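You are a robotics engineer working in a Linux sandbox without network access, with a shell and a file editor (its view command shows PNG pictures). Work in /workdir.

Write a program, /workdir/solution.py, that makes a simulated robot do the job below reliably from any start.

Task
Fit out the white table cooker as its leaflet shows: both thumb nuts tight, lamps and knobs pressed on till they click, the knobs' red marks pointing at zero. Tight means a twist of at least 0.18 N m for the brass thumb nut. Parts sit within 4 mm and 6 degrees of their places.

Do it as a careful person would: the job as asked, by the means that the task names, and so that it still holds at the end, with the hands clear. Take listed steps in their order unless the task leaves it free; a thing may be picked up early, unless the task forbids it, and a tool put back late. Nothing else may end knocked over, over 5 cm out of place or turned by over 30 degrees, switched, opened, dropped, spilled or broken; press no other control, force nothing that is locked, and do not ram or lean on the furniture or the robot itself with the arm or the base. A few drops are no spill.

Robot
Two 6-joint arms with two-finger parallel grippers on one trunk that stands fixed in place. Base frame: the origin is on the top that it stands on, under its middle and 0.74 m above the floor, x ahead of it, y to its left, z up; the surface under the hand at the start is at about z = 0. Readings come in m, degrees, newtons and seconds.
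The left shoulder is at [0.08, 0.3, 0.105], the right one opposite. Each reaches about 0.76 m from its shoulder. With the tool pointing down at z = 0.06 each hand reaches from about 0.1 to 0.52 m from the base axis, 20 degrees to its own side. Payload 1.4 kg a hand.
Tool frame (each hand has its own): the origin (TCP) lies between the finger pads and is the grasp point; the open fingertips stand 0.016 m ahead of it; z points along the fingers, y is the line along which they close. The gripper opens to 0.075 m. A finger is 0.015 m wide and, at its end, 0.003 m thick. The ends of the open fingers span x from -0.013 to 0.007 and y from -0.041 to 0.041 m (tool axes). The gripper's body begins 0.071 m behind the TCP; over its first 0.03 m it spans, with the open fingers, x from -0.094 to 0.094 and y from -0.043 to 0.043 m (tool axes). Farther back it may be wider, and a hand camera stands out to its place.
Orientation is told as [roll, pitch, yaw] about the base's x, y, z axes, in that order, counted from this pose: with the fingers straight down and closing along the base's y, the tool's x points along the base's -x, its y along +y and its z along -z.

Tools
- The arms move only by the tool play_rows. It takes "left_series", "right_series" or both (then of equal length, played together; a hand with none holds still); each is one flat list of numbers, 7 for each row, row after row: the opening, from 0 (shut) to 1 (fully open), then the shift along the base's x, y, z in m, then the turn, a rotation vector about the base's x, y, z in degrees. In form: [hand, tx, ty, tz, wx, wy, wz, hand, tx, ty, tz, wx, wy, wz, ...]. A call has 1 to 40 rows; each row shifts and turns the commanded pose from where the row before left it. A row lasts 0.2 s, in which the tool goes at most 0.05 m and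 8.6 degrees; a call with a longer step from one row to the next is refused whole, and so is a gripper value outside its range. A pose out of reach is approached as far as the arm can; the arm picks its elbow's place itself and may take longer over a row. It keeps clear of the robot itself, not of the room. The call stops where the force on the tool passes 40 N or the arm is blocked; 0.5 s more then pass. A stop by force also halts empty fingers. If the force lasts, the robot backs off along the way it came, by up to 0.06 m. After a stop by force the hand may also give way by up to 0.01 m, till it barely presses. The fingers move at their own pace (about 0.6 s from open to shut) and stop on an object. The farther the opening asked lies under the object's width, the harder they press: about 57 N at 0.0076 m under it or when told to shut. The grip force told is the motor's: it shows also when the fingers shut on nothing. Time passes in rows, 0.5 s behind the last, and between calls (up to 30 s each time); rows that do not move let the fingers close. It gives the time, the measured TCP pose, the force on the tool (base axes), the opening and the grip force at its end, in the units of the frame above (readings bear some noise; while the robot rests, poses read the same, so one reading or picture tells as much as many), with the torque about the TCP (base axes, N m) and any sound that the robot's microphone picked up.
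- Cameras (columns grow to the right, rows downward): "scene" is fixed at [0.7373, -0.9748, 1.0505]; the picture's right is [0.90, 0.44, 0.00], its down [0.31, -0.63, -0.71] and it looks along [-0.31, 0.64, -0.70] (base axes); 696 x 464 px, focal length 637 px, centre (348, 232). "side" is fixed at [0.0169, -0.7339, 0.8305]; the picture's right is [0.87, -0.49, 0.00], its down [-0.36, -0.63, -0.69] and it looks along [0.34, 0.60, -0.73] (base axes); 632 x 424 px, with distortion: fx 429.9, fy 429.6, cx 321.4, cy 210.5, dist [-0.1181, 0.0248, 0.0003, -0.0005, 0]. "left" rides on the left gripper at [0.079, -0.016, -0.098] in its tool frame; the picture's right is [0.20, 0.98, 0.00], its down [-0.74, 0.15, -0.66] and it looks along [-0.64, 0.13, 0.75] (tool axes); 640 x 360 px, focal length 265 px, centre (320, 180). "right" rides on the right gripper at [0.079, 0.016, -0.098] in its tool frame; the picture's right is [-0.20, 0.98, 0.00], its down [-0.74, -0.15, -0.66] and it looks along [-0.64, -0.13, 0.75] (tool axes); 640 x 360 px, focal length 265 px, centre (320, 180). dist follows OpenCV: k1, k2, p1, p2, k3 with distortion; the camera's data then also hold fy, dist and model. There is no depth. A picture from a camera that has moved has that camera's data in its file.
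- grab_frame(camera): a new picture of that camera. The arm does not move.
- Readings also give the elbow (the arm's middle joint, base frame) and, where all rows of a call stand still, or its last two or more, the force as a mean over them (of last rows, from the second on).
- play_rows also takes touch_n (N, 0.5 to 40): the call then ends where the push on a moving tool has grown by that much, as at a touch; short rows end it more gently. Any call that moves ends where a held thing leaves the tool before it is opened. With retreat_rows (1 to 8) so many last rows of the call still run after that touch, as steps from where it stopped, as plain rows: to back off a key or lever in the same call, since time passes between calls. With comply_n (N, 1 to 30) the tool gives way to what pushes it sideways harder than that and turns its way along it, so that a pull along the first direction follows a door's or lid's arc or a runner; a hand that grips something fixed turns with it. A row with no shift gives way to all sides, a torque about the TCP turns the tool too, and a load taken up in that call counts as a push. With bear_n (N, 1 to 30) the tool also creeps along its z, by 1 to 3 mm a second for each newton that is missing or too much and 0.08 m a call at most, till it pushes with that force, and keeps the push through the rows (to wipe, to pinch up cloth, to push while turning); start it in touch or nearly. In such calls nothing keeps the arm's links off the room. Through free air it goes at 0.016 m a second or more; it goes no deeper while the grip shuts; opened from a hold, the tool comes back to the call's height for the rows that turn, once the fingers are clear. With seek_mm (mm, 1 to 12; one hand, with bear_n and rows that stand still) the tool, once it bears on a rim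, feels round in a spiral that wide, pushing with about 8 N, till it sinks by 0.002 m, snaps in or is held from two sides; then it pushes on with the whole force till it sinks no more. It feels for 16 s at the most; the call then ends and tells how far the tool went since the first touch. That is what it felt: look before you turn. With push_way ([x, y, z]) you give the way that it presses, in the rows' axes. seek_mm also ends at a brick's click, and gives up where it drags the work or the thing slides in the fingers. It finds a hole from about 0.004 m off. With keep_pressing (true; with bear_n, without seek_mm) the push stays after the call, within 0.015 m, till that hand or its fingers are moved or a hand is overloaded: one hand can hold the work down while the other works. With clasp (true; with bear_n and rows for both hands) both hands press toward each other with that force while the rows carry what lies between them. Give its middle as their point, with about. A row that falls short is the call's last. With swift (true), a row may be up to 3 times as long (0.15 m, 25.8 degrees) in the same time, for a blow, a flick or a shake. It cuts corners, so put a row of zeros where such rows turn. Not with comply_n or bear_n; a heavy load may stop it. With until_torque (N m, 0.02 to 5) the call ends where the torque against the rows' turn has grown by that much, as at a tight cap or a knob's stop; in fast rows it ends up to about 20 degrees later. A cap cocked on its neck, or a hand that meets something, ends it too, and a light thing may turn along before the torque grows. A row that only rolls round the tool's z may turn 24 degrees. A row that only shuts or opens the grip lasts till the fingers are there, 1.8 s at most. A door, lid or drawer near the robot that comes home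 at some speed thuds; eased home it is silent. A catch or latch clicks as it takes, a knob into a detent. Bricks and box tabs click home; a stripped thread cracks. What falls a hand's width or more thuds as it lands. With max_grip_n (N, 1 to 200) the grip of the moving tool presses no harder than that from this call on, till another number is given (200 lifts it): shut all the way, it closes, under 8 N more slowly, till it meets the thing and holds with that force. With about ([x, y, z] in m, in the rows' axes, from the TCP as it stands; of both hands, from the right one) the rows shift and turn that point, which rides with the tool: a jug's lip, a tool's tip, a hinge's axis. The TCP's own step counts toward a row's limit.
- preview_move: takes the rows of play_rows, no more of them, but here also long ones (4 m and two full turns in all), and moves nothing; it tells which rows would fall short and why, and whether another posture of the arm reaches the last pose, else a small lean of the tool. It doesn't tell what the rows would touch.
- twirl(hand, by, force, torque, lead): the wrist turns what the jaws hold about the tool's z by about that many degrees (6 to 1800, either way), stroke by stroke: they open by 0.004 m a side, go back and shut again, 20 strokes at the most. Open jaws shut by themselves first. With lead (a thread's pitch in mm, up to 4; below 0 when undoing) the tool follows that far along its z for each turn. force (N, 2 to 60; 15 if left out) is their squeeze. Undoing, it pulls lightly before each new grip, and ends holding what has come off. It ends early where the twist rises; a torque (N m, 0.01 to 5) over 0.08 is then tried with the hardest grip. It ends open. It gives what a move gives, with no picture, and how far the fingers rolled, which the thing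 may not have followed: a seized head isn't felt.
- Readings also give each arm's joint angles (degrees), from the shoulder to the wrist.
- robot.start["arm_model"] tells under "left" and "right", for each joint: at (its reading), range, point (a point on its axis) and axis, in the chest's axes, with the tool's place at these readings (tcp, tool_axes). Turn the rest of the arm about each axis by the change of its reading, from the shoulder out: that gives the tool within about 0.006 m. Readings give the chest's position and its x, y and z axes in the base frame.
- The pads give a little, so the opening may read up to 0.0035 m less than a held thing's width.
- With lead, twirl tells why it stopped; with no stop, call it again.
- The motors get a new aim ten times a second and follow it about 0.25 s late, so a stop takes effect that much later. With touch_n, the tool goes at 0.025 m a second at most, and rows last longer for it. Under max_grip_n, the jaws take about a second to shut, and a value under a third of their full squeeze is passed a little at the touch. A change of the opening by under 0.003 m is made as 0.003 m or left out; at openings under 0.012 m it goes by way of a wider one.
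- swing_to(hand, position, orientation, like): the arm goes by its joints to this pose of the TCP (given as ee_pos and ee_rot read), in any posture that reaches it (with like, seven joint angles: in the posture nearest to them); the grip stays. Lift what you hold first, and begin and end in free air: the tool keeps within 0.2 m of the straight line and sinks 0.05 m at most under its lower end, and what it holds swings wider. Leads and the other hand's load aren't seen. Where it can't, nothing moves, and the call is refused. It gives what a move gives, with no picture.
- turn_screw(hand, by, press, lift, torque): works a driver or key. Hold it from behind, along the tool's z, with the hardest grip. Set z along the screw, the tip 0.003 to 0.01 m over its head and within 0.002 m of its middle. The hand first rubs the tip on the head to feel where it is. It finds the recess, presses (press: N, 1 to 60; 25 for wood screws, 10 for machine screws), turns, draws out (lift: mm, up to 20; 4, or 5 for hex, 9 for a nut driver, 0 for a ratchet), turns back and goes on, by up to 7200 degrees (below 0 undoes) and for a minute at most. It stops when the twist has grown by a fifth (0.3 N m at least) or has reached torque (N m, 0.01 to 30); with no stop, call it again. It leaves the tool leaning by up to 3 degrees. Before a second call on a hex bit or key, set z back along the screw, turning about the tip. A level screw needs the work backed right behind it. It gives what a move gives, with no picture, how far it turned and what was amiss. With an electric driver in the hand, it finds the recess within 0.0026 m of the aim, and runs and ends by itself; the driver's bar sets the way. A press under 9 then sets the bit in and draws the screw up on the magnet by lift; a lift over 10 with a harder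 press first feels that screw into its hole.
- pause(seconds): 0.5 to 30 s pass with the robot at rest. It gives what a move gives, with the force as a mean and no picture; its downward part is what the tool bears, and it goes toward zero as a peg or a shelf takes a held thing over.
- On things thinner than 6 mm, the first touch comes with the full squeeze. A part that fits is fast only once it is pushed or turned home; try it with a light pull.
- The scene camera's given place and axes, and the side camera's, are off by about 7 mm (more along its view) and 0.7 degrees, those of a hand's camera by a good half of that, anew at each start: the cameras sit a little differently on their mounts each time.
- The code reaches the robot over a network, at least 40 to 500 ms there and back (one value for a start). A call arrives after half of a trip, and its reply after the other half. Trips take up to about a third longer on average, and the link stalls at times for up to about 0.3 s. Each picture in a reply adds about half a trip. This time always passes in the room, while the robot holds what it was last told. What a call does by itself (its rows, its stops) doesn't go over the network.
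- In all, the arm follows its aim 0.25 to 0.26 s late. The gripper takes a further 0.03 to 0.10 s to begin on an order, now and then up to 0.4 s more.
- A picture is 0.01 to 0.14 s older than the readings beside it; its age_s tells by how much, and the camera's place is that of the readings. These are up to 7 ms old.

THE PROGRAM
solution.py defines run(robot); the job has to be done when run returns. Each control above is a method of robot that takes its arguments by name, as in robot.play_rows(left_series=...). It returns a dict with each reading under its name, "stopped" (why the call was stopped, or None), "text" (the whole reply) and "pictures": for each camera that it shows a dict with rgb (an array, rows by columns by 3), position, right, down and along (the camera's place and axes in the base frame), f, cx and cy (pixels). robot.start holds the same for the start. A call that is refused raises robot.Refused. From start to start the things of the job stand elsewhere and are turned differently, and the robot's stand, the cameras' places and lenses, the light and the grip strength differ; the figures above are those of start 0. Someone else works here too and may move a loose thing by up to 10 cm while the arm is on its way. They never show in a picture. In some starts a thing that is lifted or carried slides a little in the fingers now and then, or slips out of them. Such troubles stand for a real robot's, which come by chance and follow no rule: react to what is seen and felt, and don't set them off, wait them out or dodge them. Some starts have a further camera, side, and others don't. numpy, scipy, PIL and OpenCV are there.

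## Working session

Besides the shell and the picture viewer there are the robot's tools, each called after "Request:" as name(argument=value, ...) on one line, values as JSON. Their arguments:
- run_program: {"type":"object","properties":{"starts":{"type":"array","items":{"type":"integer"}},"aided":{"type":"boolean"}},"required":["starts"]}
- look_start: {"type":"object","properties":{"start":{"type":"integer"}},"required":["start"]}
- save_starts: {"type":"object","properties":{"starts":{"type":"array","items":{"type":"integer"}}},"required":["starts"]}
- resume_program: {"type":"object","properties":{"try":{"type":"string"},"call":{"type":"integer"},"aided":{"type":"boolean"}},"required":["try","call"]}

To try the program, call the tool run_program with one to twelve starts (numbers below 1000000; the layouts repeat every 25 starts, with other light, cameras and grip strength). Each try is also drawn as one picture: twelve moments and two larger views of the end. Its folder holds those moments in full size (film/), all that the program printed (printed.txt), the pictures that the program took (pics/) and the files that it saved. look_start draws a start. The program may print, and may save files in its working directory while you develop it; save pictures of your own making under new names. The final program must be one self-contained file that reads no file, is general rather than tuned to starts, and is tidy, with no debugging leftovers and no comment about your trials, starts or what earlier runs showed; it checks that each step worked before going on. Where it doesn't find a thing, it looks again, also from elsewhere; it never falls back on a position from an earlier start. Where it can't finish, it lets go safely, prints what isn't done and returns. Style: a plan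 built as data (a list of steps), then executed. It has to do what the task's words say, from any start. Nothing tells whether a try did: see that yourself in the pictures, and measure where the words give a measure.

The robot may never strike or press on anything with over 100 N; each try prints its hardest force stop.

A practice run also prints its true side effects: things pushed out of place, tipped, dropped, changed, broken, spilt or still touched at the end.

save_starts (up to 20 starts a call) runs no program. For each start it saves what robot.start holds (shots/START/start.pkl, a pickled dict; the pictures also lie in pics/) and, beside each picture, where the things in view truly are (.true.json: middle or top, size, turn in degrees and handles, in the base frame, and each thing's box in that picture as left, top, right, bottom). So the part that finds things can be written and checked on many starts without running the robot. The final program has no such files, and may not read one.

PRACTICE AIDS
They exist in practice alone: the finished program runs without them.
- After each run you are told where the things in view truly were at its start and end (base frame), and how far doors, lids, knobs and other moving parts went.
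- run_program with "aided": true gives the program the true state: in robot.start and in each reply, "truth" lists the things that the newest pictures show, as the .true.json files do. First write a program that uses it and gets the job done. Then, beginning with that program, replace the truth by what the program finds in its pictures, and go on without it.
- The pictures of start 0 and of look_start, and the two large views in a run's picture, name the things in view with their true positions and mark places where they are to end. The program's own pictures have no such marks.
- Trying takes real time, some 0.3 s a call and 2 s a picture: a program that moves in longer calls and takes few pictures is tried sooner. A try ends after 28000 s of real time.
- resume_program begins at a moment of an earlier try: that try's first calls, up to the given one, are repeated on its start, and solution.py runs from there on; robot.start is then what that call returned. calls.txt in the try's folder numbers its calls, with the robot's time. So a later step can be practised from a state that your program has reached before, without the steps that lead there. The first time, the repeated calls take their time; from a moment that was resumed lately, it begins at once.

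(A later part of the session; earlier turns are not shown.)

```bash
cd /workdir; cat src/c_shape.py src/d_models.py
```

```text
# ------------------------------------------------------------------------------------------------
# Paints, and shapes made of painted convex solids
# ------------------------------------------------------------------------------------------------

# Usual colour; spread of log brightness, of warmth (red to blue) and of greenness; warmth gained with brightness.
PAINTS = {
    "table": ((105, 88, 70), 0.34, 0.06, 0.020, -0.02),
    "board": ((133, 108, 80), 0.36, 0.07, 0.020, -0.05),
    "edge": ((80, 60, 40), 0.35, 0.10, 0.022, 0.0),
    "bore": ((33, 24, 17), 0.45, 0.30, 0.080, 0.2),
    "room": ((135, 135, 133), 0.35, 0.09, 0.025, 0.0),
    "finger": ((52, 52, 51), 0.35, 0.05, 0.018, 0.0),
    "rim": ((190, 190, 185), 0.22, 0.04, 0.015, -0.06),
    "wall": ((104, 102, 96), 0.28, 0.08, 0.015, -0.1),
    "floor": ((110, 118, 124), 0.20, 0.025, 0.013, -0.03),
    "black": ((29, 28, 27), 0.38, 0.12, 0.025, 0.05),
    "steel": ((77, 84, 88), 0.25, 0.07, 0.015, 0.1),
    "shine": ((135, 137, 137), 0.33, 0.07, 0.015, 0.0),
    "mirror": ((102, 87, 68), 0.36, 0.20, 0.025, -0.1),
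    "plate": ((125, 130, 133), 0.33, 0.07, 0.018, 0.0),
    "spring": ((70, 68, 68), 0.42, 0.12, 0.020, -0.1),
    "yellow": ((160, 134, 40), 0.36, 0.20, 0.045, -0.25),
    "brass": ((132, 103, 35), 0.40, 0.20, 0.04, -0.4),
    "white": ((160, 158, 152), 0.33, 0.06, 0.015, -0.15),
    "ceramic": ((122, 117, 107), 0.36, 0.06, 0.015, -0.12),
    "lid": ((114, 108, 101), 0.28, 0.04, 0.015, -0.12),
    "case": ((34, 29, 24), 0.28, 0.13, 0.025, 0.0),
    "blue": ((74, 96, 142), 0.34, 0.18, 0.028, 0.5),
    "red": ((180, 59, 51), 0.28, 0.16, 0.06, -0.55),
    "orange": ((203, 141, 46), 0.24, 0.20, 0.035, -0.7),
    "amber": ((125, 78, 14), 0.36, 0.30, 0.07, -0.1),
    "ruby": ((115, 38, 26), 0.34, 0.20, 0.08, -0.2),
    "ring": ((168, 169, 174), 0.20, 0.03, 0.013, -0.05),
    "coil": ((105, 106, 110), 0.33, 0.03, 0.015, 0.0),
    "liner": ((75, 74, 75), 0.33, 0.08, 0.016, 0.0),
    "panel": ((68, 68, 71), 0.32, 0.04, 0.016, 0.0),
}
PAINT = {name: k for k, name in enumerate(PAINTS)}
COLOUR, SHADE, WARMTH, GREENNESS, WARMING = (np.array(column, float) for column in zip(*PAINTS.values()))


class Solid:
    """A convex solid between two rings of corners, with a paint for its sides and one for its top."""

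    def __init__(self, low, high, paint, top=None, smooth=False, step=1.5 * MM, hollow=False):
        self.low, self.high = np.array(low, float), np.array(high, float)
        self.paint, self.top, self.smooth, self.step, self.hollow = paint, top or paint, smooth, step, hollow

    def at(self, T):
        return Solid(apply(T, self.low), apply(T, self.high), self.paint, self.top, self.smooth, self.step)


def box(x, y, z, paint, **options):
    """A box from its ranges in millimetres."""
    ring = [(x[0], y[0]), (x[1], y[0]), (x[1], y[1]), (x[0], y[1])]
    low, high = (np.array([(a, b, c) for a, b in ring]) * MM for c in z)
    return Solid(low, high, paint, **options)


def drum(radius, z, paint, centre=(0, 0), taper=0.0, sides=16, **options):
    """An upright cylinder, cone or (with few sides) prism; millimetres."""
    a = np.arange(sides) * 2 * math.pi / sides
    smooth = sides > 8
    grow = 2 / (1 + math.cos(math.pi / sides)) if smooth else 1
    low, high = (np.c_[centre[0] + r * grow * np.cos(a), centre[1] + r * grow * np.sin(a), np.full(sides, c)] * MM
                 for r, c in zip((radius, radius - taper), z))
    return Solid(low, high, paint, smooth=smooth, **options)


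def hoop(inner, outer, z, paint, sides=32, **options):
    """A ring wall made of wedges; millimetres."""
    a = math.pi / sides
    grow = 2 / (1 + math.cos(a))
    ring = [(r * math.cos(a), r * math.sin(s * a)) for r, s in ((inner, -1), (outer, -1), (outer, 1), (inner, 1))]
    wedge = Solid(*(np.array([(x * grow, y * grow, c) for x, y in ring]) * MM for c in z), paint, **options)
    return [wedge.at(turn(EZ, 2 * a * k)) for k in range(sides)]


class Shape:
    """Solids with what is needed to cast rays at them and to draw their edges."""

    def __init__(self, solids):
        self.solids = list(solids)
        width = max(len(s.low) for s in self.solids) + 2
        count = len(self.solids)
        self.normal, self.offset = np.zeros((count, width, 3)), np.ones((count, width))
        self.paint = np.zeros((count, width), int)
        self.centre, self.radius = np.zeros((count, 3)), np.zeros(count)
        edges = []
        for i, s in enumerate(self.solids):
            n = len(s.low)
            corners = np.vstack([s.low, s.high])
            centre = self.centre[i] = corners.mean(0)
            self.radius[i] = np.linalg.norm(corners - centre, axis=1).max()
            low2, high2 = np.roll(s.low, -1, 0), np.roll(s.high, -1, 0)
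            normals = unit(np.vstack([np.cross(high2 - s.low, s.high - low2),
                                      np.cross(s.low, low2).sum(0), np.cross(s.high, high2).sum(0)]))
            spots = np.vstack([(s.low + low2 + s.high + high2) / 4, s.low.mean(0), s.high.mean(0)])
            normals *= np.sign(np.sum(normals * (spots - centre), 1))[:, None]
            self.normal[i, :n + 2], self.offset[i, :n + 2] = normals, np.sum(normals * spots, 1)
            self.paint[i, :n + 1], self.paint[i, n + 1] = PAINT[s.paint], PAINT[s.top]
            side = np.arange(n)
            begin, end = np.vstack([s.low, s.high, s.low]), np.vstack([low2, high2, s.high])
            one, two = np.r_[side, side, side], np.r_[side * 0 + n, side * 0 + n + 1, np.roll(side, 1)]
            length = np.linalg.norm(end - begin, axis=1)
            pieces = np.maximum(np.round(length / s.step), length > 0.6 * MM).astype(int)
            pieces[:n] *= length[-1] > 0.3 * MM
            k = np.repeat(np.arange(3 * n), pieces)
            along = (np.arange(len(k)) - np.repeat(np.cumsum(pieces) - pieces, pieces) + 0.5) / pieces[k]
            edges.append(np.c_[begin[k] + along[:, None] * (end - begin)[k], unit(end - begin)[k],
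                               normals[one[k]], normals[two[k]], s.smooth & (k >= 2 * n)])
        edges = np.vstack(edges)
        self.points, self.tangents = edges[:, 0:3], edges[:, 3:6]
        self.face_a, self.face_b, self.smooth = edges[:, 6:9], edges[:, 9:12], edges[:, 12] > 0
        self.corners = np.vstack([np.vstack([s.low, s.high]) for s in self.solids])
        self.middle = (self.corners.min(0) + self.corners.max(0)) / 2
        self.reach = np.linalg.norm(self.corners - self.middle, axis=1).max()

    def skin(self, count=100):
        """Samples of the outer surface, enough of each paint: points, normals, paints and areas."""
        rng = np.random.default_rng(0)
        quads, normals, paints = [], [], []
        for s, normal, paint in zip(self.solids, self.normal, self.paint):
            n = len(s.low)
            for a, b, faces in ((s.low, s.high, np.arange(n)), (s.low, s.low * 0 + s.low.mean(0), [n] * n),
                                (s.high, s.high * 0 + s.high.mean(0), [n + 1] * n)):
                quads.append(np.stack([a, np.roll(a, -1, 0), np.roll(b, -1, 0), b], 1))
                normals.append(normal[faces])
                paints.append(paint[faces])
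        quads, normals, paints = np.vstack(quads), np.vstack(normals), np.concatenate(paints)
        corners = np.vstack([quads[:, :3], quads[:, [0, 2, 3]]])
        areas = np.linalg.norm(np.cross(corners[:, 1] - corners[:, 0], corners[:, 2] - corners[:, 0]), axis=1) / 2
        k = np.searchsorted(np.cumsum(areas), (np.arange(40 * count) + 0.5) * areas.sum() / (40 * count))
        points = np.einsum("nk,nkc->nc", rng.dirichlet(np.ones(3), len(k)), corners[k])
        normals, paints = normals[k % len(quads)], paints[k % len(quads)]
        outside = np.ones(len(k), bool)
        for normal, offset in zip(self.normal, self.offset):
            outside &= ((points + 0.05 * MM * normals) @ normal.T > offset).any(1)
        chosen, shares = [], []
        for paint in np.unique(paints[outside]):
            own = np.flatnonzero(outside & (paints == paint))
            number = min(len(own), max(14, count * len(own) // outside.sum()))
            chosen += list(own[((np.arange(number) + 0.5) * len(own) / number).astype(int)])
            shares += [len(own) / number * areas.sum() / len(k)] * number
        return points[chosen], normals[chosen], paints[chosen], np.array(shares)

    def cast(self, eye, rays):
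        """Distance, paint and normal of what each unit ray hits first; FAR and -1 for a miss."""
        to = self.centre - eye
        reach = rays @ to.T
        ray, solid = np.nonzero((reach * reach > np.sum(to * to, 1) - self.radius ** 2) & (reach > -self.radius))
        rate = np.einsum("pkc,pc->pk", self.normal[solid], rays[ray])
        room = (self.offset - self.normal @ eye)[solid]
        t = room / np.where(np.abs(rate) < 1e-12, 1e-12, rate)
        enter = np.where(rate <= -1e-12, t, -np.inf)
        face = enter.argmax(1)
        near = enter[np.arange(len(face)), face]
        hit = np.flatnonzero((near < np.where(rate > -1e-12, t, np.inf).min(1, initial=np.inf)) & (near > 0))
        hit = hit[np.argsort(-near[hit])]
        depth, paint, normal = np.full(len(rays), FAR), np.full(len(rays), -1), np.zeros((len(rays), 3))
        depth[ray[hit]] = near[hit]
        paint[ray[hit]] = self.paint[solid[hit], face[hit]]
        normal[ray[hit]] = self.normal[solid[hit], face[hit]]
        return depth, paint, normal

    def outline(self, eye, keep=True):
        """Edge samples that show from the eye: indices, outward directions, paints inside and outside."""
        sight = self.points - eye
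        a, b = np.sum(sight * self.face_a, 1) < 0, np.sum(sight * self.face_b, 1) < 0
        k = np.flatnonzero(((a != b) | (a & b & ~self.smooth)) & keep)
        distance = np.linalg.norm(sight[k], axis=1)
        rays = sight[k] / distance[:, None]
        cross = np.cross(rays, self.tangents[k])
        steep = np.linalg.norm(cross, axis=1) > 0.25
        cross = unit(cross)
        cross *= np.where(np.sum(cross * (self.face_a[k] + self.face_b[k]), 1) < 0, -1, 1)[:, None]
        both = self.cast(eye, unit(np.vstack([rays - 0.0015 * cross, rays + 0.0015 * cross])))
        (d1, d2), (p1, p2), (n1, n2) = (np.split(column, 2) for column in both)
        own = np.abs(np.minimum(d1, d2) - distance) < 2 * MM
        real = (p1 != p2) | (np.sum(n1 * n2, 1) < 0.8) | (np.abs(d1 - d2) > 3 * MM)
        good = own & real & steep & (p1 >= 0)
        return k[good], cross[good], p1[good], p2[good]


# ------------------------------------------------------------------------------------------------
# The things, in millimetres
# ------------------------------------------------------------------------------------------------

# Cross-sections of a finger from the tip back: z, camera side, far side, thickness at each of the two.
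FINGER = np.array([[14.2, 6.2, -5.3, 2.7, 2], [-8.5, 5.8, -23.6, 6.7, 4], [-25, 7, -34.2, 11.2, 6],
                   [-42.5, 6.4, -49.2, 20.4, 8], [-56, 9, -62, 23, 10], [-68, 15, -94, 24, 12]])


def gripper_solids(side, width):
    """The fingers and what the hand's own camera sees of the body, in the tool frame."""
    half = width / 2 / MM
    solids = [box((-60, 22), (-48, 48), (-92, -66), "finger", step=FAR)]
    for s in (1, -1):
        rings = [np.array([(back, s * half, z), (front, s * half, z), (front, s * (half + thick), z),
                           (back, s * (half + thin), z)]) * MM for z, front, back, thick, thin in FINGER]
        solids += [Solid(a, b, "finger") for a, b in zip(rings, rings[1:])]
        solids.append(box((-60, 17), sorted((s * (half - 40), s * (half + 31))), (-76, -62), "finger", step=FAR))
    return solids


REGULATOR_AT, CAPACITOR_AT, TERMINAL_AT, ELEMENT_AT, STUD_AT = (106, 98), (66, 0), (-112, 0), (-14, 98), (106, 166)
LAMP_AT = 28
PEGS_AT = [(ELEMENT_AT[0] + 52 * math.cos(a * DEG), s * ELEMENT_AT[1] + 52 * math.sin(a * DEG))
           for s in (1, -1) for a in (120, 240, 0)]


def pan_solids():
    solids = [box((-142, 142), (-202, 202), (5, 8), "floor", step=FAR)]
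    pockets = [(CAPACITOR_AT, 8.5, 14, 8.4), (TERMINAL_AT, 12, 22, 10.3)]
    for s in (1, -1):
        solids += [box(sorted((s * 143, s * 140)), (-203, 203), (5, 29), "wall", top="rim", step=5 * MM),
                   box((-143, 143), sorted((s * 203, s * 200)), (5, 29), "wall", top="rim", step=5 * MM),
                   drum(8, (8, 36.2), "steel", (STUD_AT[0], s * STUD_AT[1]), sides=6, top="shine"),
                   drum(2.5, (36.2, 53), "shine", (STUD_AT[0], s * STUD_AT[1]), sides=10)]
        solids += [drum(3, (8, 42), "steel", (-110.4, s * ELEMENT_AT[1] + y), sides=10, top="shine")
                   for y in (-23.5, 23.5)]
        for angle in (45, 135, 225, 315):
            place = shift(ELEMENT_AT[0] * MM, s * ELEMENT_AT[1] * MM) @ turn(EZ, angle * DEG)
            stem, flare = box((84, 85.5), (-6, 6), (8, 34), "steel"), box((87.7, 89), (-6, 6), (0, 39), "steel")
            solids += [stem.at(place), Solid(stem.high, flare.high, "shine").at(place)]
        pockets.append(((REGULATOR_AT[0], s * REGULATOR_AT[1]), 18, 22, 10.4))
    for ((x, y), wide, long, mouth), s in itertools.product(pockets, (1, -1)):
        solids.append(box((x - wide - 2.6, x + wide + 2.6), sorted((y + s * long, y + s * (long + 2.6))), (8, 14),
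                          "black", step=2.1 * MM))
        solids += [box(sorted((x + r * wide, x + r * (wide + 2.6))), sorted((y + s * mouth, y + s * (long + 2.6))),
                       (8, 14), "black", step=2.1 * MM) for r in (1, -1)]
    return solids + [drum(3.5, (8, 18.5), "steel", at, sides=10, top="shine") for at in PEGS_AT]


def board_solids(long, wide):
    return [box((-long, long), (-wide, wide), (0, 7.6), "edge", top="board", step=6 * MM)]


def rack_solids():
    """The board with the holder for the lamps and the pegs for the springs."""
    solids = board_solids(174.5, 99.5) + [box((71.4, 165.8), (55.1, 84.8), (7, 28), "edge", top="board", step=3 * MM)]
    for x in (94, 146):
        solids.append(drum(5.6, (11, 28.1), "bore", (x, 70), sides=10, hollow=True))
        solids += [drum(3.2, (7, 16), "edge", (x, y), top="board", sides=10) for y in (-70, -24, 22)]
    return solids


def rest_solids():
    return board_solids(28, 197) + [box((-22, 22), (y - 9, y + 9), (7, 24), "edge") for y in (-130, 130)]


def bench_solids():
    """The bench top, with its origin on the front edge."""
    return [box((-1000, 0), (-1000, 1000), (-40, 0), "table", step=10 * MM)]


def stand_solids():
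    """The robot's own pole, and the plates and feet of its arms."""
    solids = [drum(57, (0, 45), "liner", step=FAR), drum(40, (45, 400), "liner", step=FAR)]
    for y in (-300, 300):
        solids += [box((22, 98), (y - 100, y + 100), (0, 6), "panel", step=FAR),
                   drum(48, (6, 160), "finger", (60, y), step=FAR)]
    return solids


def regulator_solids():
    solids = [box((-16.8, 16.8), (-20.8, 20.8), (0, 17.2), "case"),
              box((-16.8, 16.8), (-20.8, 20.8), (17.2, 23), "mirror", top="plate"),
              box((7.4, 16.4), (-19.8, 19.8), (22, 23.1), "blue"), box((15, 16.9), (-16, 16), (5, 13.6), "blue"),
              drum(3, (23, 46.5), "mirror", sides=10, top="shine")]
    return solids + [box((-13.8, -12.8), (y - 3, y + 3), (23, 26), "brass") for y in (-13.8, 13.8)]


def terminal_solids():
    solids = [box((-10.8, 10.8), (-20.8, 20.8), (0, 18.6), "white")]
    for y in (-13, 0, 13):
        solids += [drum(3.3, (18, 18.9), "brass", (0, y), sides=10),
                   drum(2.8, (-10.9, 10.9), "black", (-7.8, y), sides=10).at(turn(EY, 90 * DEG))]
    return solids


def element_solids():
    solids = hoop(68.6, 80.7, (8.7, 27.2), "liner", top="ring", step=4 * MM)
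    solids += hoop(80.7, 82.6, (0, 19), "mirror", step=4 * MM)
    return solids + [drum(80, (0, 8.7), "coil", step=FAR), box((-105.2, -84.4), (-17.8, 17.8), (6, 24.4), "ceramic"),
                     box((-102.2, -87.4), (-14.8, 14.8), (24, 24.9), "lid"),
                     box((-69, 25), (-1.6, 1.6), (17, 20), "rim", step=4 * MM)]


def panel_solids():
    solids = [box((-28, 28), (-185, 185), (0, 3), "panel", step=4 * MM)]
    for s, paint in ((-1, "orange"), (1, "red")):
        solids += [drum(11.3, (2, 3.1), paint, (0, s * LAMP_AT)), drum(5.5, (2, 3.2), "bore", (0, s * LAMP_AT)),
                   drum(4.9, (2, 3.1), "bore", (0, s * REGULATOR_AT[1]), sides=12),
                   drum(3.5, (2, 3.1), "bore", (0, s * STUD_AT[1]), sides=10)]
    return solids


def nut_solids():
    return [drum(13.1, (5, 14), "brass", sides=20), drum(6.2, (0, 5), "brass"),
            drum(2.6, (-0.1, 14.1), "bore", sides=10)]


def lamp_solids(paint, side):
    return [drum(3.3, (0, 4), "black", taper=-1.4, sides=12), drum(4.7, (4, 17), "black", sides=12),
            drum(7.6, (17, 19), "mirror"), drum(7.3, (19, 27.3), side, top=paint)]


def knob_solids():
    return [drum(16.8, (0, 16.8), "white", taper=0.4, sides=24), box((-16, -1.7), (-1.4, 1.4), (16, 17), "red"),
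            box((-17, -14), (-1.4, 1.4), (5, 16), "red"), drum(3.2, (-0.1, 1), "bore", sides=10)]


class Kind:
    """A sort of thing: its shape, the turns that leave it the same, how it may lie and how it may be held.

    ups are its own directions that may point up at rest; rests those with which it may be put down.
    A pinch is a point (mm), the direction along
    which the fingers close on it, the width there, and how far past the point their tips may reach.
    alike are the moves that keep its outline; the paints in marks, seen against those in plain, tell them apart.
    """

    def __init__(self, name, solids, same=1, either_end=False, is_round=False, ups=(EZ,), pinches=(), mass=0.0,
                 alike=(), marks=(), plain=(), rests=None):
        self.name, self.shape, self.is_round, self.mass = name, Shape(solids), is_round, mass
        self.ups = [unit(up) for up in ups]
        self.rests = [unit(up) for up in rests or ups]
        self.spins, self.squeeze = same > 2, 200 if mass else 30
        turns = [turn(EZ, 2 * math.pi * k / same) for k in range(same)]
        flip = frame(None, self.shape.middle) @ turn(EX, math.pi) @ frame(None, -self.shape.middle)
        self.same = np.array(turns + [flip @ T for T in turns] * either_end)
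        self.skin = self.shape.skin(300 if self.shape.reach > 0.05 else 100)
        self.feet = self.shape.points[::len(self.shape.points) // 120 + 1]
        self.alike, self.height = np.array(alike), self.shape.corners[:, 2].max()
        if marks:
            dense = self.shape.skin(600)
            marked = np.isin(dense[2], [PAINT[name] for name in marks])
            self.marks, self.plain = [column[marked] for column in dense], np.array([PAINT[name] for name in plain])
        if not pinches:
            return
        grasps = []
        angles = np.arange(-15, 16, 7.5) if mass else np.arange(-180, 180, 7.5)
        for (point, closing, width, depths), sense, angle in itertools.product(pinches, (1, -1), angles * DEG):
            across = sense * unit(closing)
            along = rot(across * angle) @ -EZ
            grasps += [(frame(np.c_[np.cross(across, along), across, along],
                              np.array(point) * MM + along * (depth * MM - FINGERTIP)), width * MM, depth * MM)
                       for depth in depths]
        self.grasps, self.widths, self.depths = map(np.array, zip(*grasps))

    def resting(self, up, yaw=0.0, spin=0.0):
        """Its frames, for arrays of angles, with the middle above the origin and the lowest corner at height 0."""
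        tipped = swing(up, EZ)
        T = np.zeros(np.shape(yaw) + (4, 4))
        T[..., :3, :3] = about_axis(2, yaw) @ tipped @ about_axis(2, spin + 0 * yaw)
        T[..., :2, 3] = -(T[..., :3, :3] @ self.shape.middle)[..., :2]
        T[..., 2, 3], T[..., 3, 3] = -(self.shape.corners @ tipped[2]).min(), 1
        return T


def all_round(radius, height, width, depths, count):
    """Pinches at equal angles about a thing's axis."""
    return [((radius * math.cos(a), radius * math.sin(a), height), (math.cos(a), math.sin(a), 0), width, depths)
            for a in np.arange(count) * (2 if radius else 1) * math.pi / count]


def turns_about(axis, count, height=0.0):
    """Turns at equal angles about an axis through a point of a thing's own z axis."""
    return [shift(z=height * MM) @ turn(axis, 2 * math.pi * k / count) @ shift(z=-height * MM) for k in range(count)]


FINGERTIP = 15 * MM
PAN, BOARD, RACK = Kind("pan", pan_solids()), Kind("board", board_solids(173, 105)), Kind("rack", rack_solids())
REST, STAND, BENCH = Kind("rest", rest_solids()), Kind("stand", stand_solids()), Kind("bench", bench_solids())
SPRING = Kind("support spring", [drum(7.2, (0, 19.8), "spring")], 24, True, True, (EZ, EX),
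              [((0, 0, z), EY, 15, (3, 7)) for z in (10, 14)])
CAPACITOR = Kind("capacitor", [box((-7.4, 7.4), (-12.9, 12.9), (0, 22), "yellow")], 2, True, False, (EZ, EX, EY),
                 [((0, 0, z), way, width, (3, 7)) for z in (11, 15) for way, width in ((EX, 15), (EY, 26))])
TERMINAL = Kind("terminal block", terminal_solids(), 2, ups=(EZ, EX, EY, -EZ),
                pinches=[((0, 0, z), way, width, (3, 7)) for z in (10, 14) for way, width in ((EX, 22), (EY, 42))],
                alike=turns_about(EY, 4, 9.3), marks=("brass", "black"), plain=("white",))
REGULATOR = Kind("energy regulator", regulator_solids(), ups=(EZ, EX, -EX, EY, -EY),
                 pinches=[((0, 0, z), way, width, (3, 7)) for z in (12, 16) for way, width in ((EX, 34), (EY, 42))],
                 alike=turns_about(EZ, 2), marks=("blue",), plain=("case", "plate", "mirror"))
ELEMENT = Kind("element", element_solids(), is_round=True, pinches=all_round(75.5, 19, 14, (3.5,), 24), mass=0.3,
               alike=turns_about(EZ, 120), marks=("lid",), plain=("table", "board", "ring", "coil", "panel"))
PANEL = Kind("control panel", panel_solids(), mass=0.17,
             pinches=[((0, y, 1.5), EX, 56, (6, 9)) for y in (-50, -25, 0, 25, 50)], marks=("orange", "red"), plain=("panel",),
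             alike=[shift(y=y * MM) @ T for y in range(-150, 151, 3) for T in turns_about(EZ, 2)])
NUT = Kind("thumb nut", nut_solids(), 24, False, True, (EZ, -EZ, EX, (5, 0, 7)), [((0, 0, 9.5), EY, 26, (3, 6))],
           rests=(EZ, EX))
LAMPS = {paint: Kind(paint + " lamp", lamp_solids(paint, side), 24, False, True, (EZ, -EZ, (5, 0, 1)),
                     [((0, 0, 23), EY, 15, (3, 5)), ((0, 0, 9), EY, 10, (3,))], rests=((5, 0, 1),))
         for paint, side in (("orange", "amber"), ("red", "ruby"))}
KNOB = Kind("knob", knob_solids(), 1, False, True, (EZ, -EZ, EX), all_round(0, 9.5, 34, (3, 7), 12),
            alike=[A @ B for A in turns_about(EX, 2, 8.4) for B in turns_about(EZ, 90)], marks=("red", "bore"), plain=("white",))
```

```bash
cd /workdir; cat src/e_vision.py
```

```text
# ------------------------------------------------------------------------------------------------
# Pictures, and fitting shapes to their edges
# ------------------------------------------------------------------------------------------------

def contrast_table():
    """For each pair of paints: the colour direction that tells them apart, the step along it, its certainty."""
    spread = [np.outer(c, c) * shade ** 2 + np.eye(3) * ((tint * c.mean()) ** 2 + 16)
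              for c, shade, tint in zip(COLOUR, SHADE, 0.075 + 0.3 * WARMTH)]
    count = len(COLOUR)
    direction, step, sure = np.zeros((count, count, 3)), np.zeros((count, count)), np.zeros((count, count))
    for a, b in itertools.product(range(count), repeat=2):
        change = COLOUR[b] - COLOUR[a]
        best = np.linalg.solve(spread[a] + spread[b], change)
        sure[a, b] = math.sqrt(best @ change)
        direction[a, b] = unit(best if sure[a, b] > 1 else np.ones(3))
        step[a, b] = direction[a, b] @ change if sure[a, b] > 1 else 45
    return direction, step, sure


def tones(rgb):
    """Log brightness, warmth and greenness of colours."""
    r, g, b = np.moveaxis(np.log(rgb + np.float32(12)), -1, 0)
    return np.stack([(r + g + b) / 3, r - b, g - (r + b) / 2], -1)


TONE_LOW, TONE_STEP, TONE_COUNT = np.array([2.5, -1.4, -0.7]), np.array([0.1, 0.025, 0.0125]), np.array([32, 144, 112])


def likelihood_table():
    """Log likelihood of each tone under each paint, with long tails and a floor."""
    grid = TONE_LOW + (np.indices(TONE_COUNT).reshape(3, -1).T + 0.5) * TONE_STEP
    table = []
    for usual, spread, warming in zip(tones(COLOUR), np.c_[SHADE, WARMTH, GREENNESS], WARMING):
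        off = grid - usual
        off[:, 2] -= off[:, 1] * usual[2] * usual[1] / (usual[1] ** 2 + 0.1)
        off[:, 1] -= warming * off[:, 0]
        density = (1 + np.sum((off / spread) ** 2, 1) / 8) ** -5.5 / spread.prod()
        table.append(np.log(density + 0.6).astype(np.float32))
    table[PAINT["room"]] = np.max([table[PAINT[name]] for name in ("room", "table", "board", "edge")], 0)
    return np.array(table)


DIRECTION, STEP, SURE = contrast_table()
LIKELY = likelihood_table()
CREASED = [PAINT[name] for name in ("white", "yellow", "ceramic", "brass")]
MIRRORS = [PAINT[name] for name in ("steel", "shine", "wall", "mirror")]


def camera_frame(picture):
    axes = Rotation.from_matrix(np.c_[picture["right"], picture["down"], picture["along"]])
    return frame(axes.as_matrix(), picture["position"])


class View:
    """A hand camera's picture with the posture in which it was taken."""

    def __init__(self, arm, picture, way, width):
        self.arm, self.way, self.width = arm, way.copy(), width
        self.q = arm.solve(camera_frame(picture) @ inv(arm.mount_drawn))
        self.image = cv2.GaussianBlur(np.ascontiguousarray(picture["rgb"], np.uint8), (0, 0), 0.6)
        self.size = np.array(self.image.shape[1::-1])
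        self.focal, self.centre = picture["f"], np.array([picture["cx"], picture["cy"]]) - 0.5
        self.refresh()

    def refresh(self):
        """Takes over the arm's present calibration and masks the gripper."""
        self.tool = self.arm.tool(self.q, self.way)
        self.frame = self.tool @ self.arm.mount
        self.eye = self.frame[:3, 3]
        mask = np.zeros(self.image.shape[:2], np.uint8)
        for solid in gripper_solids(self.arm.side, self.width):
            corners = self.project(apply(self.tool, np.vstack([solid.low, solid.high])))
            cv2.fillConvexPoly(mask, cv2.convexHull(np.round(corners).clip(-3000, 3000).astype(np.int32)), 1)
        self.gripper = mask > 0
        self.blocked = cv2.dilate(mask, np.ones((7, 7), np.uint8)) > 0

    def project(self, X):
        local = (X - self.eye) @ self.frame[:3, :3]
        return local[..., :2] / np.maximum(local[..., 2:], 0.005) * self.focal + self.centre

    def rays(self, uv):
        return unit(np.concatenate([(uv - self.centre) / self.focal, uv[..., :1] * 0 + 1], -1) @ self.frame[:3, :3].T)

    def inside(self, uv, border=3):
        return np.all((uv >= border) & (uv < self.size - 1 - border), -1)

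    def shows(self, uv, border=3):
        """Which places lie in the picture and clear of the gripper."""
        at = np.round(uv).clip(0, self.size - 1).astype(int)
        return self.inside(uv, border) & ~self.blocked[at[..., 1], at[..., 0]]

    def colours(self, uv):
        flat = uv.reshape(-1, 2).astype(np.float32)
        padded = np.resize(flat, (len(flat) // 1024 + 1, 1024, 2))
        found = cv2.remap(self.image, padded, None, cv2.INTER_LINEAR, borderMode=cv2.BORDER_REPLICATE)
        return found.reshape(-1, 3)[:len(flat)].reshape(uv.shape[:-1] + (3,)) * self.arm.white


def bare_table(view, rays):
    """Stands in for the surroundings where nothing is known of them."""
    return np.full(len(rays), FAR), np.full(len(rays), PAINT["table"])


class Edges:
    """The edge samples of a shape in one view, each matched with the picture's nearest fitting edge."""

    def __init__(self, view, shape, T, around=bare_table, masked=True):
        self.view = view
        uv = view.project(apply(T, shape.points))
        k, cross, inner, outer = shape.outline(apply(inv(T), view.eye), view.shows(uv) if masked else view.inside(uv))
        X = apply(T, shape.points[k])
        cross = cross @ T[:3, :3].T
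        distance = np.linalg.norm(X - view.eye, axis=1)
        depth, paint = around(view, unit(X - view.eye + cross * 0.7 * MM))
        outer = np.where(outer < 0, paint, outer)
        weight = np.where(inner == outer, 0.4 * np.isin(inner, CREASED), np.where(SURE[inner, outer] > 1, 1.0, 0.2))
        weight[np.isin(inner, MIRRORS)] *= 0.3
        use = (depth > distance - 2.5 * MM) & (weight > 0)
        self.index, self.inner, self.outer, self.trust = k[use], inner[use], outer[use], weight[use]
        self.points, self.tangents, self.cross = shape.points[self.index], shape.tangents[self.index], cross[use]

    def match(self, T, reach):
        """Searches up to reach pixels across each sample."""
        view, X = self.view, apply(T, self.points)
        uv = view.project(X)
        along = unit(view.project(X + self.tangents @ T[:3, :3].T * 1e-4) - uv)
        normal = along[:, ::-1] * [-1, 1]
        normal *= np.sign(np.sum(normal * (view.project(X + self.cross * 1e-4) - uv), 1))[:, None]
        offsets = np.arange(-reach - 1, reach + 1.01, 0.5)
        line = uv[:, None] + offsets[:, None] * normal[:, None]
        profile = view.colours(line + np.array([-1.0, 0, 1])[:, None, None, None] * along[:, None]).mean(0)
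        profile = np.einsum("nsc,nc->ns", profile, DIRECTION[self.inner, self.outer])
        slope = profile[:, 2:] - profile[:, :-2]
        slope = np.where(SURE[self.inner, self.outer][:, None] > 1, slope, np.abs(slope))
        enough = np.clip(0.13 * STEP[self.inner, self.outer], 4, 20)[:, None]
        before, here, after = slope[:, :-2], slope[:, 1:-1], slope[:, 2:]
        offsets = offsets[2:-2]
        merit = np.where((here >= before) & (here > after), np.minimum(here, enough + 0.3 * here), 0)
        j = (merit * np.exp(-0.5 * (offsets / reach) ** 2)).argmax(1)
        i = np.arange(len(j))
        a, b, c = before[i, j], here[i, j], after[i, j]
        offset = offsets[j] + (0.25 * (a - c) / np.minimum(a - 2 * b + c, -1e-6)).clip(-0.5, 0.5)
        self.normal, self.target = normal, uv + offset[:, None] * normal
        self.weight = self.trust * np.clip(merit[i, j] / enough[:, 0], 0, 1) ** 2

    def misfit(self, T):
        """Pixels between samples and their matches, and their change with a step of the pose."""
        view, X = self.view, apply(T, self.points)
        uv = view.project(X)
        depth = (X - view.eye) @ view.frame[:3, 2]
        pull = np.c_[self.normal * view.focal, -np.sum(self.normal * (uv - view.centre), 1)]
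        pull = pull @ view.frame[:3, :3].T / depth[:, None]
        return np.sum((uv - self.target) * self.normal, 1), np.c_[pull, np.cross(X - T[:3, 3], pull)]


class Fit:
    """A shape's pose fitted to views; support is the share of its edges that the pictures bear out."""

    def __init__(self, shape, T, views, firmness, reaches, around=bare_table, prior=None, masked=True):
        prior = T if prior is None else prior
        drawn_at = None
        for reach in reaches:
            if drawn_at is None or np.any(np.abs(gap(T, drawn_at)) > np.repeat([1.5 * MM, 3 * DEG], 3)):
                self.edges = [Edges(view, shape, T, around, masked) for view in views]
                self.edges, drawn_at = [e for e in self.edges if len(e.points) > 3], T
            for e in self.edges:
                e.match(T, reach)
            for _ in range(3):
                H, g = np.zeros((6, 6)), np.zeros(6)
                for e in self.edges:
                    misfit, slopes = e.misfit(T)
                    weight = e.weight / (1 + (misfit / max(reach / 3, 0.8)) ** 2) ** 2 / max(1, reach / 3) ** 2
                    H += slopes.T @ (slopes * weight[:, None])
                    g += slopes.T @ (weight * misfit)
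                T = moved(T, -np.linalg.solve(H + firmness, g + firmness @ gap(T, prior)))
        self.pose, self.information = T, H
        self.count = sum(e.trust.sum() for e in self.edges)
        borne = sum(np.sum(e.weight * np.exp(-0.5 * e.misfit(T)[0] ** 2)) for e in self.edges)
        self.support = borne / (self.count + 1e-9)


def sighting(view, shape, T, doubt, reaches, guess=np.zeros(6), **options):
    """Where the camera truly was, told by a shape at the known pose T: frame, information and the fit."""
    lever = np.eye(6)
    lever[:3, 3:] = np.cross(np.eye(3), T[:3, 3] - view.eye).T
    back = np.linalg.inv(lever)
    fit = Fit(shape, moved(T, -lever @ guess), [view], back.T @ np.linalg.inv(doubt) @ back, reaches, prior=T, **options)
    return T @ inv(fit.pose) @ view.frame, lever.T @ fit.information @ lever / 0.8 ** 2, fit
```

```bash
cd /workdir; cat src/f_world.py
```

```text
# ------------------------------------------------------------------------------------------------
# What is known of the bench
# ------------------------------------------------------------------------------------------------

class Thing:
    def __init__(self, kind, pose):
        self.kind, self.pose = kind, pose
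        self.slot, self.sure, self.failed_grasps = None, False, []

    @property
    def middle(self):
        return apply(self.pose, self.kind.shape.middle)

    def cast(self, eye, rays):
        return self.kind.shape.cast(apply(inv(self.pose), eye), rays @ self.pose[:3, :3])[:2]

    def met_by(self, eye, rays):
        """Indices of the rays that come near it."""
        to = self.middle - eye
        inside = to @ to - self.kind.shape.reach ** 2
        return np.arange(len(rays)) if inside < 0 else np.flatnonzero(rays @ to > math.sqrt(inside))


def cast_at(things, eye, rays):
    """Distance and paint of what each ray meets among these things."""
    depth, paint = np.full(len(rays), FAR), np.full(len(rays), PAINT["room"])
    for thing in things:
        k = thing.met_by(eye, rays)
        if len(k):
            distance, colour = thing.cast(eye, rays[k])
            nearer = distance < depth[k]
            depth[k[nearer]], paint[k[nearer]] = distance[nearer], colour[nearer]
    return depth, paint


def among(things):
    """The surroundings, as Fit takes them."""
    return lambda view, rays: cast_at(things, view.eye, rays)


class Terrain:
    """Heights of things on a grid of millimetres, plain and with margins."""

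    CORNER, CELLS = np.array([-0.1, -0.72]), np.array([760, 1440])

    def __init__(self, things):
        self.top = np.full(self.CELLS, -0.3, np.float32)
        solids = [(apply(thing.pose, np.vstack([s.low, s.high])), min if s.hollow else max)
                  for thing in things for s in thing.kind.shape.solids]
        for corners, level in sorted(solids, key=lambda solid: solid[0][:, 2].max()):
            outline = cv2.convexHull(np.round((corners[:, 1::-1] - self.CORNER[::-1]) / MM * 8).astype(np.int32))
            cv2.fillConvexPoly(self.top, outline, float(level(corners[:, 2])), cv2.LINE_8, 3)
        self.near = cv2.dilate(self.top, np.ones((3, 3), np.uint8))
        self.wide = cv2.dilate(self.near, disc(4))
        self.cruise = np.maximum(self.wide, 40 * MM)
        self.under = cv2.erode(self.top, np.ones((9, 9), np.uint8))
        self.firm = np.maximum(cv2.dilate(self.under, np.ones((9, 9), np.uint8)), 0)

    def cell(self, X):
        at = np.nan_to_num((X[..., :2] - self.CORNER) / MM + 0.5).astype(int).clip(0, self.CELLS - 1)
        return at[..., 0], at[..., 1]

    def height(self, X):
        return self.top[self.cell(X)]

    def ground(self, X):
        """Height of what would bear a thing there: pegs and thin walls do not count."""
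        return self.firm[self.cell(X)]

    def float_of(self, kind, poses):
        """How far a thing would drop from each of these poses."""
        X = kind.feet @ np.swapaxes(poses[:, :3, :3], 1, 2) + poses[:, None, :3, 3]
        return (X[..., 2] - self.ground(X)).min(1)


def grid(centre, half, step, z=0.0):
    """Points over a rectangle, as an array of rows and columns."""
    axes = [np.linspace(c - h, c + h, int(2 * h / step) + 1) for c, h in zip(centre, half)]
    return np.stack(np.meshgrid(*axes, [z], indexing="ij"), -1)[:, :, 0]


def disc(radius):
    return cv2.getStructuringElement(cv2.MORPH_ELLIPSE, (2 * radius + 1,) * 2)


class Scene:
    """A view, and what the known things would show in it."""

    STEP = 3

    def __init__(self, view, things):
        self.view = view
        tone = ((tones(view.image * view.arm.white) - TONE_LOW) / TONE_STEP).astype(int).clip(0, TONE_COUNT - 1)
        self.tone = np.ravel_multi_index(np.moveaxis(tone, -1, 0), TONE_COUNT).astype(np.int32)
        columns, rows = (np.arange(self.STEP // 2, n + self.STEP // 2, self.STEP) for n in view.size)
        self.rays = view.rays(np.stack(np.meshgrid(columns, rows), -1).astype(float)).reshape(-1, 3)
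        self.grid = len(rows), len(columns)
        self.depth, self.paint = cast_at(things, view.eye, self.rays)

    def add(self, thing):
        depth, paint = cast_at([thing], self.view.eye, self.rays)
        nearer = depth < self.depth + 2 * MM
        self.depth[nearer], self.paint[nearer] = depth[nearer], paint[nearer]

    def look_up(self, X):
        """For points: whether they would show, the tone seen there and its likelihood without them."""
        view = self.view
        uv = np.round(view.project(X)).astype(int)
        u, v = uv[..., 0].clip(0, view.size[0] - 1), uv[..., 1].clip(0, view.size[1] - 1)
        cell = v // self.STEP * self.grid[1] + u // self.STEP
        sight = X - view.eye
        shown = (u == uv[..., 0]) & (v == uv[..., 1]) & ~view.blocked[v, u]
        shown &= np.einsum("...c,...c", sight, sight) < (self.depth[cell] + 4 * MM) ** 2
        tone = self.tone[v, u]
        return shown, tone, LIKELY[self.paint[cell], tone]


def evidence(kind, poses, scenes, marks=False):
    """For an array of poses: how much better the thing, or its marks, explain the pictures; and its area in them."""
    points, normals, paints, areas = kind.marks if marks else kind.skin
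    R = np.swapaxes(poses[:, :3, :3], 1, 2)
    X, N = points @ R + poses[:, None, :3, 3], normals @ R
    gain, area = np.zeros(len(poses)), np.zeros(len(poses))
    for scene in scenes:
        shown, tone, without = scene.look_up(X)
        if marks:
            without = LIKELY[kind.plain[:, None, None], tone].max(0) - 2
        facing = np.einsum("pnc,pc->pn", N, unit(scene.view.eye - X.mean(1))).clip(0) * areas * shown
        gain += np.sum(facing * (LIKELY[paints, tone] - without).clip(-6, 6), 1)
        area += facing.sum(1)
    return gain, area


def best_views(views, point, count, reach=0.0):
    """The views that show a point most closely."""
    shown = [v for v in views if (point - v.eye) @ v.frame[:3, 2] > 0.03 and norm(point - v.eye) < 0.4
             and (v.shows(v.project(point), 8) or reach > 0.05 and v.inside(v.project(point), -100))]
    return sorted(shown, key=lambda v: norm(point - v.eye))[:count]


def guess_pose(kind, up, centre, radius, scenes, terrain, rng, yaw=math.pi, lift=0.0, uneven=False):
    """The likeliest resting pose near a place, on the terrain or at a given height, by ever closer random tries."""
    count = int(np.clip((1 if kind.spins and abs(up[2]) > 0.99 else 3) * 250 * radius / kind.shape.reach, 150, 1500))
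    rolls = kind.is_round and not kind.spins and abs(up[2]) < 0.9
    limits = np.array([radius, radius, yaw, math.pi * rolls, 0, 0, 0])
    tries = np.r_[centre[:2], np.zeros(5)] + rng.uniform(-1, 1, (count, 7)) * limits
    spread = limits * [0.25, 0.25, 0.1, 0.1, 0, 0, 0]
    if uneven and lift:
        spread[4:] = 2 * DEG, 2 * DEG, 6 * MM
    elif uneven:
        spread[4:6] = 8 * DEG
        tries[:, 4:6] = rng.normal(0, 14 * DEG, (count, 2))
    for round_ in range(7 if uneven else 4):
        poses = kind.resting(up, tries[:, 2], tries[:, 3])
        middle = poses[:, :3, :3] @ kind.shape.middle + poses[:, :3, 3]
        poses[:, :3, :3] = about_axis(0, tries[:, 4]) @ about_axis(1, tries[:, 5]) @ poses[:, :3, :3]
        middle += np.c_[tries[:, :2], tries[:, 6] + (lift or terrain.ground(tries))]
        poses[:, :3, 3] = middle - poses[:, :3, :3] @ kind.shape.middle
        if uneven and not lift:
            poses[:, 2, 3] -= terrain.float_of(kind, poses) + 0.5 * MM
        gain = evidence(kind, poses, scenes)[0]
        order = np.argsort(-gain)[:max(12 >> round_, 3)]
        kept = tries[order]
        noise = rng.normal(size=(70, 7)) * spread * (0.75 if uneven else 0.5) ** round_
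        tries = np.vstack([kept, np.resize(kept, (70, 7)) + noise])
    return gain[order[0]], poses[order[0]]


def firm_in(anchor, T, shift_sd, turn_sd):
    """Information matrix that holds T within these deviations, as measured at and along another frame."""
    lever = np.eye(6)
    lever[:3, 3:] = np.cross(np.eye(3), anchor[:3, 3] - T[:3, 3]).T
    lever = np.kron(np.eye(2), anchor[:3, :3].T) @ lever
    return lever.T @ stiffness(shift_sd, turn_sd) @ lever


def firm_at(kind, T, shift_sd, turn_sd):
    return firm_in(shift(*apply(T, kind.shape.middle)), T, shift_sd, turn_sd)


def laid_down(kind, T, terrain):
    """The resting pose next to T, how far T is turned and lifted from it, and whether the ground there is even."""
    up = T[2, :3]
    ups = [S[:3, :3] @ u for S in kind.same for u in kind.ups]
    if kind.is_round:
        ups = [np.r_[unit(up[:2] + 1e-9) * norm(u[:2]), u[2]] for u in ups]
    rest = max(ups, key=lambda u: u @ up)
    middle = apply(T, kind.shape.middle)
    R = swing(T[:3, :3] @ rest, EZ) @ T[:3, :3]
    level = frame(R, middle - R @ kind.shape.middle)
    corners = apply(level, kind.shape.corners)
    drop = corners[:, 2].min() - terrain.ground(middle)
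    return shift(z=-drop) @ level, angle_between(rest, up), drop, np.ptp(terrain.near[terrain.cell(corners)].clip(0)) < MM


def pin_down(kind, T, scenes, things, terrain):
    """Fits a thing's edges freely, and again at rest if it turns out to be so. Also tells how plausible that is."""
    around, views = among(things), [scene.view for scene in scenes]
    firmness = firm_at(kind, T, [4 * MM, 4 * MM, 2.5 * MM], [6 * DEG, 6 * DEG, 10 * DEG])
    fit = Fit(kind.shape, T, views, firmness, (8, 5, 3) if kind.shape.reach > 0.05 else (4, 3, 2), around)
    if len(kind.alike):
        poses = fit.pose @ kind.alike
        T = poses[evidence(kind, poses, scenes, marks=True)[0].argmax()]
        firmness = firm_at(kind, T, [4 * MM, 4 * MM, 2.5 * MM], [6 * DEG, 6 * DEG, 10 * DEG])
        fit = Fit(kind.shape, T, views, firmness, (5, 3, 2) if kind.shape.reach > 0.05 else (3, 2, 2), around)
    level, tilt, drop, even = laid_down(kind, fit.pose, terrain)
    if kind is not PANEL and (even or tilt < 14 * DEG) and abs(drop) < 4 * MM:
        firmness = firm_at(kind, level, [3 * MM, 3 * MM, 0.15 * MM], [0.1 * DEG, 0.1 * DEG, 8 * DEG])
        at_rest = Fit(kind.shape, level, views, firmness, (3, 2), around)
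        if at_rest.support > fit.support - (0.2 if even else 0.1):
            return at_rest, 1.0
    corners = apply(fit.pose, kind.shape.corners)
    sunk = (terrain.under[terrain.cell(corners)] - corners[:, 2]).max()
    afloat = (corners[:, 2] - terrain.wide[terrain.cell(corners)]).min() * (kind is not PANEL)
    return fit, (0.8 if even else 0.95) / (1 + (max(sunk - MM, afloat - MM, 0) / (4 * MM)) ** 2)


def borne_out(kind, fit, scenes):
    """How much a fitted thing explains of the pictures; 0 if they do not bear it out."""
    gain, area = (value[0] for value in evidence(kind, fit.pose[None], scenes))
    if TRACE > 1: print("   try", kind.name, (apply(fit.pose, kind.shape.middle) / MM).round(), fit.pose[2, :3].round(2), "gain %.0f mean %.2f support %.2f count %.0f" % (gain * 1e6, gain / (area + 1e-9), fit.support, fit.count))
    return gain * (0.6 + fit.support) if fit.support > 0.35 and gain > 0.8 * area and fit.count > 20 else 0.0


def marks_belie(kind, T, scene):
    """Whether a thing's marks plainly show that it is turned otherwise than its outline lets it seem."""
    if not len(kind.alike):
        return False
    gain, area = evidence(kind, T @ np.vstack([np.eye(4)[None], kind.alike]), [scene], marks=True)
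    if TRACE: trace("marks", kind.name, "own %.0f/%.0f best %.0f/%.0f" % (gain[0] * 1e6, area[0] * 1e6, gain.max() * 1e6, area[gain.argmax()] * 1e6))
    return gain.max() > 3 * area[gain.argmax()] and gain[0] < min(0, gain.max() - (8 * MM) ** 2)


def track(kind, T, firmness, scene, things):
    """Follows a thing in one picture from where it is believed to be; None if it is not there."""
    rng = np.random.default_rng(0)
    root = np.linalg.cholesky(np.linalg.inv(firmness))
    tries = rng.normal(0, 1.5, (300, 6))
    for round_ in range(4):
        steps = tries @ root.T
        poses = np.tile(T, (len(tries), 1, 1))
        poses[:, :3, :3] = Rotation.from_rotvec(steps[:, 3:]).as_matrix() @ T[:3, :3]
        poses[:, :3, 3] += steps[:, :3]
        gain = sum(evidence(kind, poses, [scene], marks)[0] for marks in {False, kind is KNOB})
        order = np.argsort(np.sum(tries ** 2, 1) / 2 - gain / (4 * MM) ** 2)[:6]
        tries = np.vstack([tries[order], np.resize(tries[order], (90, 6)) + rng.normal(0, 0.6 ** (round_ + 1), (90, 6))])
    reaches = (8, 5, 3, 2) if kind.shape.reach > 0.05 else (4, 3, 2)
    fits = [Fit(kind.shape, start, [scene.view], firmness, reaches, among(things), T) for start in (T, poses[order[0]])]
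    for fit in fits:
        gain, area = evidence(kind, fit.pose[None], [scene])
        fit.likeness, step = gain[0] / (area[0] + 1e-9), gap(fit.pose, T)
        fit.merit = fit.support + 0.1 * fit.likeness - 0.01 * step @ firmness @ step
    fit = max(fits, key=lambda fit: fit.merit)
    if TRACE: trace("track", kind.name, "sup %.2f/%.2f n %.0f mean %.1f merit %.2f" % (fits[0].support, fits[1].support, fit.count, fit.likeness, fit.merit), "moved", mmdeg(gap(fit.pose, T)), show(scene.view, [Thing(kind, fit.pose)]))
    return fit if fit.support > 0.25 and fit.likeness > 0.2 else None


def identify(kinds, spot, scenes, things, terrain, rng, believed=None):
    """The thing of one of these kinds that the pictures show at a spot, or None."""
    guesses = []
    for kind in kinds:
        near = [scenes[view] for view in best_views(scenes, spot, 4, kind.shape.reach)]
        reach = kind.shape.reach
        step = reach < 0.05 and np.ptp(terrain.ground(grid(spot[:2], (reach, reach), reach / 4))) > 3 * MM
        for up, uneven in itertools.product(kind.ups, {False, step}):
            lift = 24 * MM * (kind is PANEL)
            guesses.append((*guess_pose(kind, up, spot, 0.75 * reach, near, terrain, rng, math.pi, lift, uneven), kind))
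    guesses.sort(key=lambda guess: -guess[0])
    if believed is not None:
        guesses.insert(0, (max(guesses[0][0], 1e-9), believed, kinds[0]))
    best, best_merit = None, 0.0
    for gain, T, kind in guesses[:6]:
        if gain <= 0 or gain < 0.6 * guesses[0][0]:
            break
        count = 8 if kind.shape.reach > 0.05 else 5
        close = [scenes[view] for view in best_views(scenes, apply(T, kind.shape.middle), count, kind.shape.reach)]
        fit, plausible = pin_down(kind, T, close, things, terrain)
        merit = plausible * borne_out(kind, fit, [scenes[view] for view in best_views(scenes, spot, 4, kind.shape.reach)])
        if merit > best_merit:
            best, best_merit = Thing(kind, fit.pose), merit
            best.support = fit.support
            if TRACE: best.mean = np.divide(*evidence(kind, fit.pose[None], close))[0]
    return best


def strangeness(paints, spots, scenes):
    """For each paint and spot: how much better that paint there explains the pictures than the known things do."""
    total, count = np.zeros((len(paints),) + spots.shape[:-1]), np.zeros(spots.shape[:-1])
    for scene in scenes:
        shown, tone, without = scene.look_up(spots)
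        distance = np.sum((spots[shown] - scene.view.eye) ** 2, -1)
        total[:, shown] += 0.05 / distance * (LIKELY[paints[:, None], tone[shown]] - without[shown]).clip(-4, 4)
        count[shown] += 0.05 / distance
    return total / (count + 0.7)


def search(wanted, views, things, centre, half):
    """Finds things of the wanted kinds where the pictures show something that is not yet explained."""
    rng = np.random.default_rng(len(views))
    terrain = Terrain(things)
    scenes = {view: Scene(view, things) for view in views}
    wanted, things, found = list(wanted), list(things), []
    floor = grid(centre, half, 3 * MM)
    on_bench = (np.abs(ndimage.maximum_filter(terrain.height(floor), 3)) < 0.08) & (floor[..., 0] > 0.115)
    floor[..., 2] = terrain.ground(floor)
    spots = np.stack([floor + [0, 0, 7 * MM], floor + [0, 0, 21 * MM]])
    for big in (True, False):
        tried, misses, by_paint = ~on_bench, 0, None
        while misses < (4 if big else 12):
            kinds = [kind for kind in dict.fromkeys(wanted) if (kind.shape.reach > 0.05) == big]
            if not kinds:
                break
            if by_paint is None:
                paints = np.unique(np.concatenate([kind.skin[2] for kind in kinds]))
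                by_paint = strangeness(paints, spots, scenes.values())
            strange = by_paint.max(0)
            strength = ndimage.uniform_filter(strange, (1, 15, 15) if big else (1, 3, 3))
            wide, close = (ndimage.uniform_filter(strange.clip(0), (1, n, n), mode="nearest") for n in (31, 19))
            sprawl = (1.6 * wide - 0.6 * close) * (not big)
            peak = np.unravel_index(np.argmax((strength - 2 * sprawl) * ~tried), strength.shape)
            if strength[peak] < 0.5 or tried[peak[1:]]:
                break
            window = ndimage.uniform_filter(by_paint[:, peak[0]], (1, 3, 3))[(slice(None), *peak[1:])]
            likely = [kind for kind in kinds if window[np.isin(paints, kind.skin[2])].max() > 0.4 * strength[peak]]
            thing = identify(likely, spots[peak], scenes, things, terrain, rng)
            distance = np.linalg.norm(floor - floor[peak[1:]], axis=-1)
            tried |= distance < (40 if big else 9) * MM
            if TRACE > 1: print("peak", (spots[peak] / MM).round(), round(strength[peak], 1), thing and thing.kind.name)
            if thing:
                wanted.remove(thing.kind)
                things.append(thing)
                found.append(thing)
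                by_paint = None
                for scene in scenes.values():
                    scene.add(thing)
            else:
                misses += 1
                tried |= distance < 12 * MM * sprawl[peak]
    return found
```

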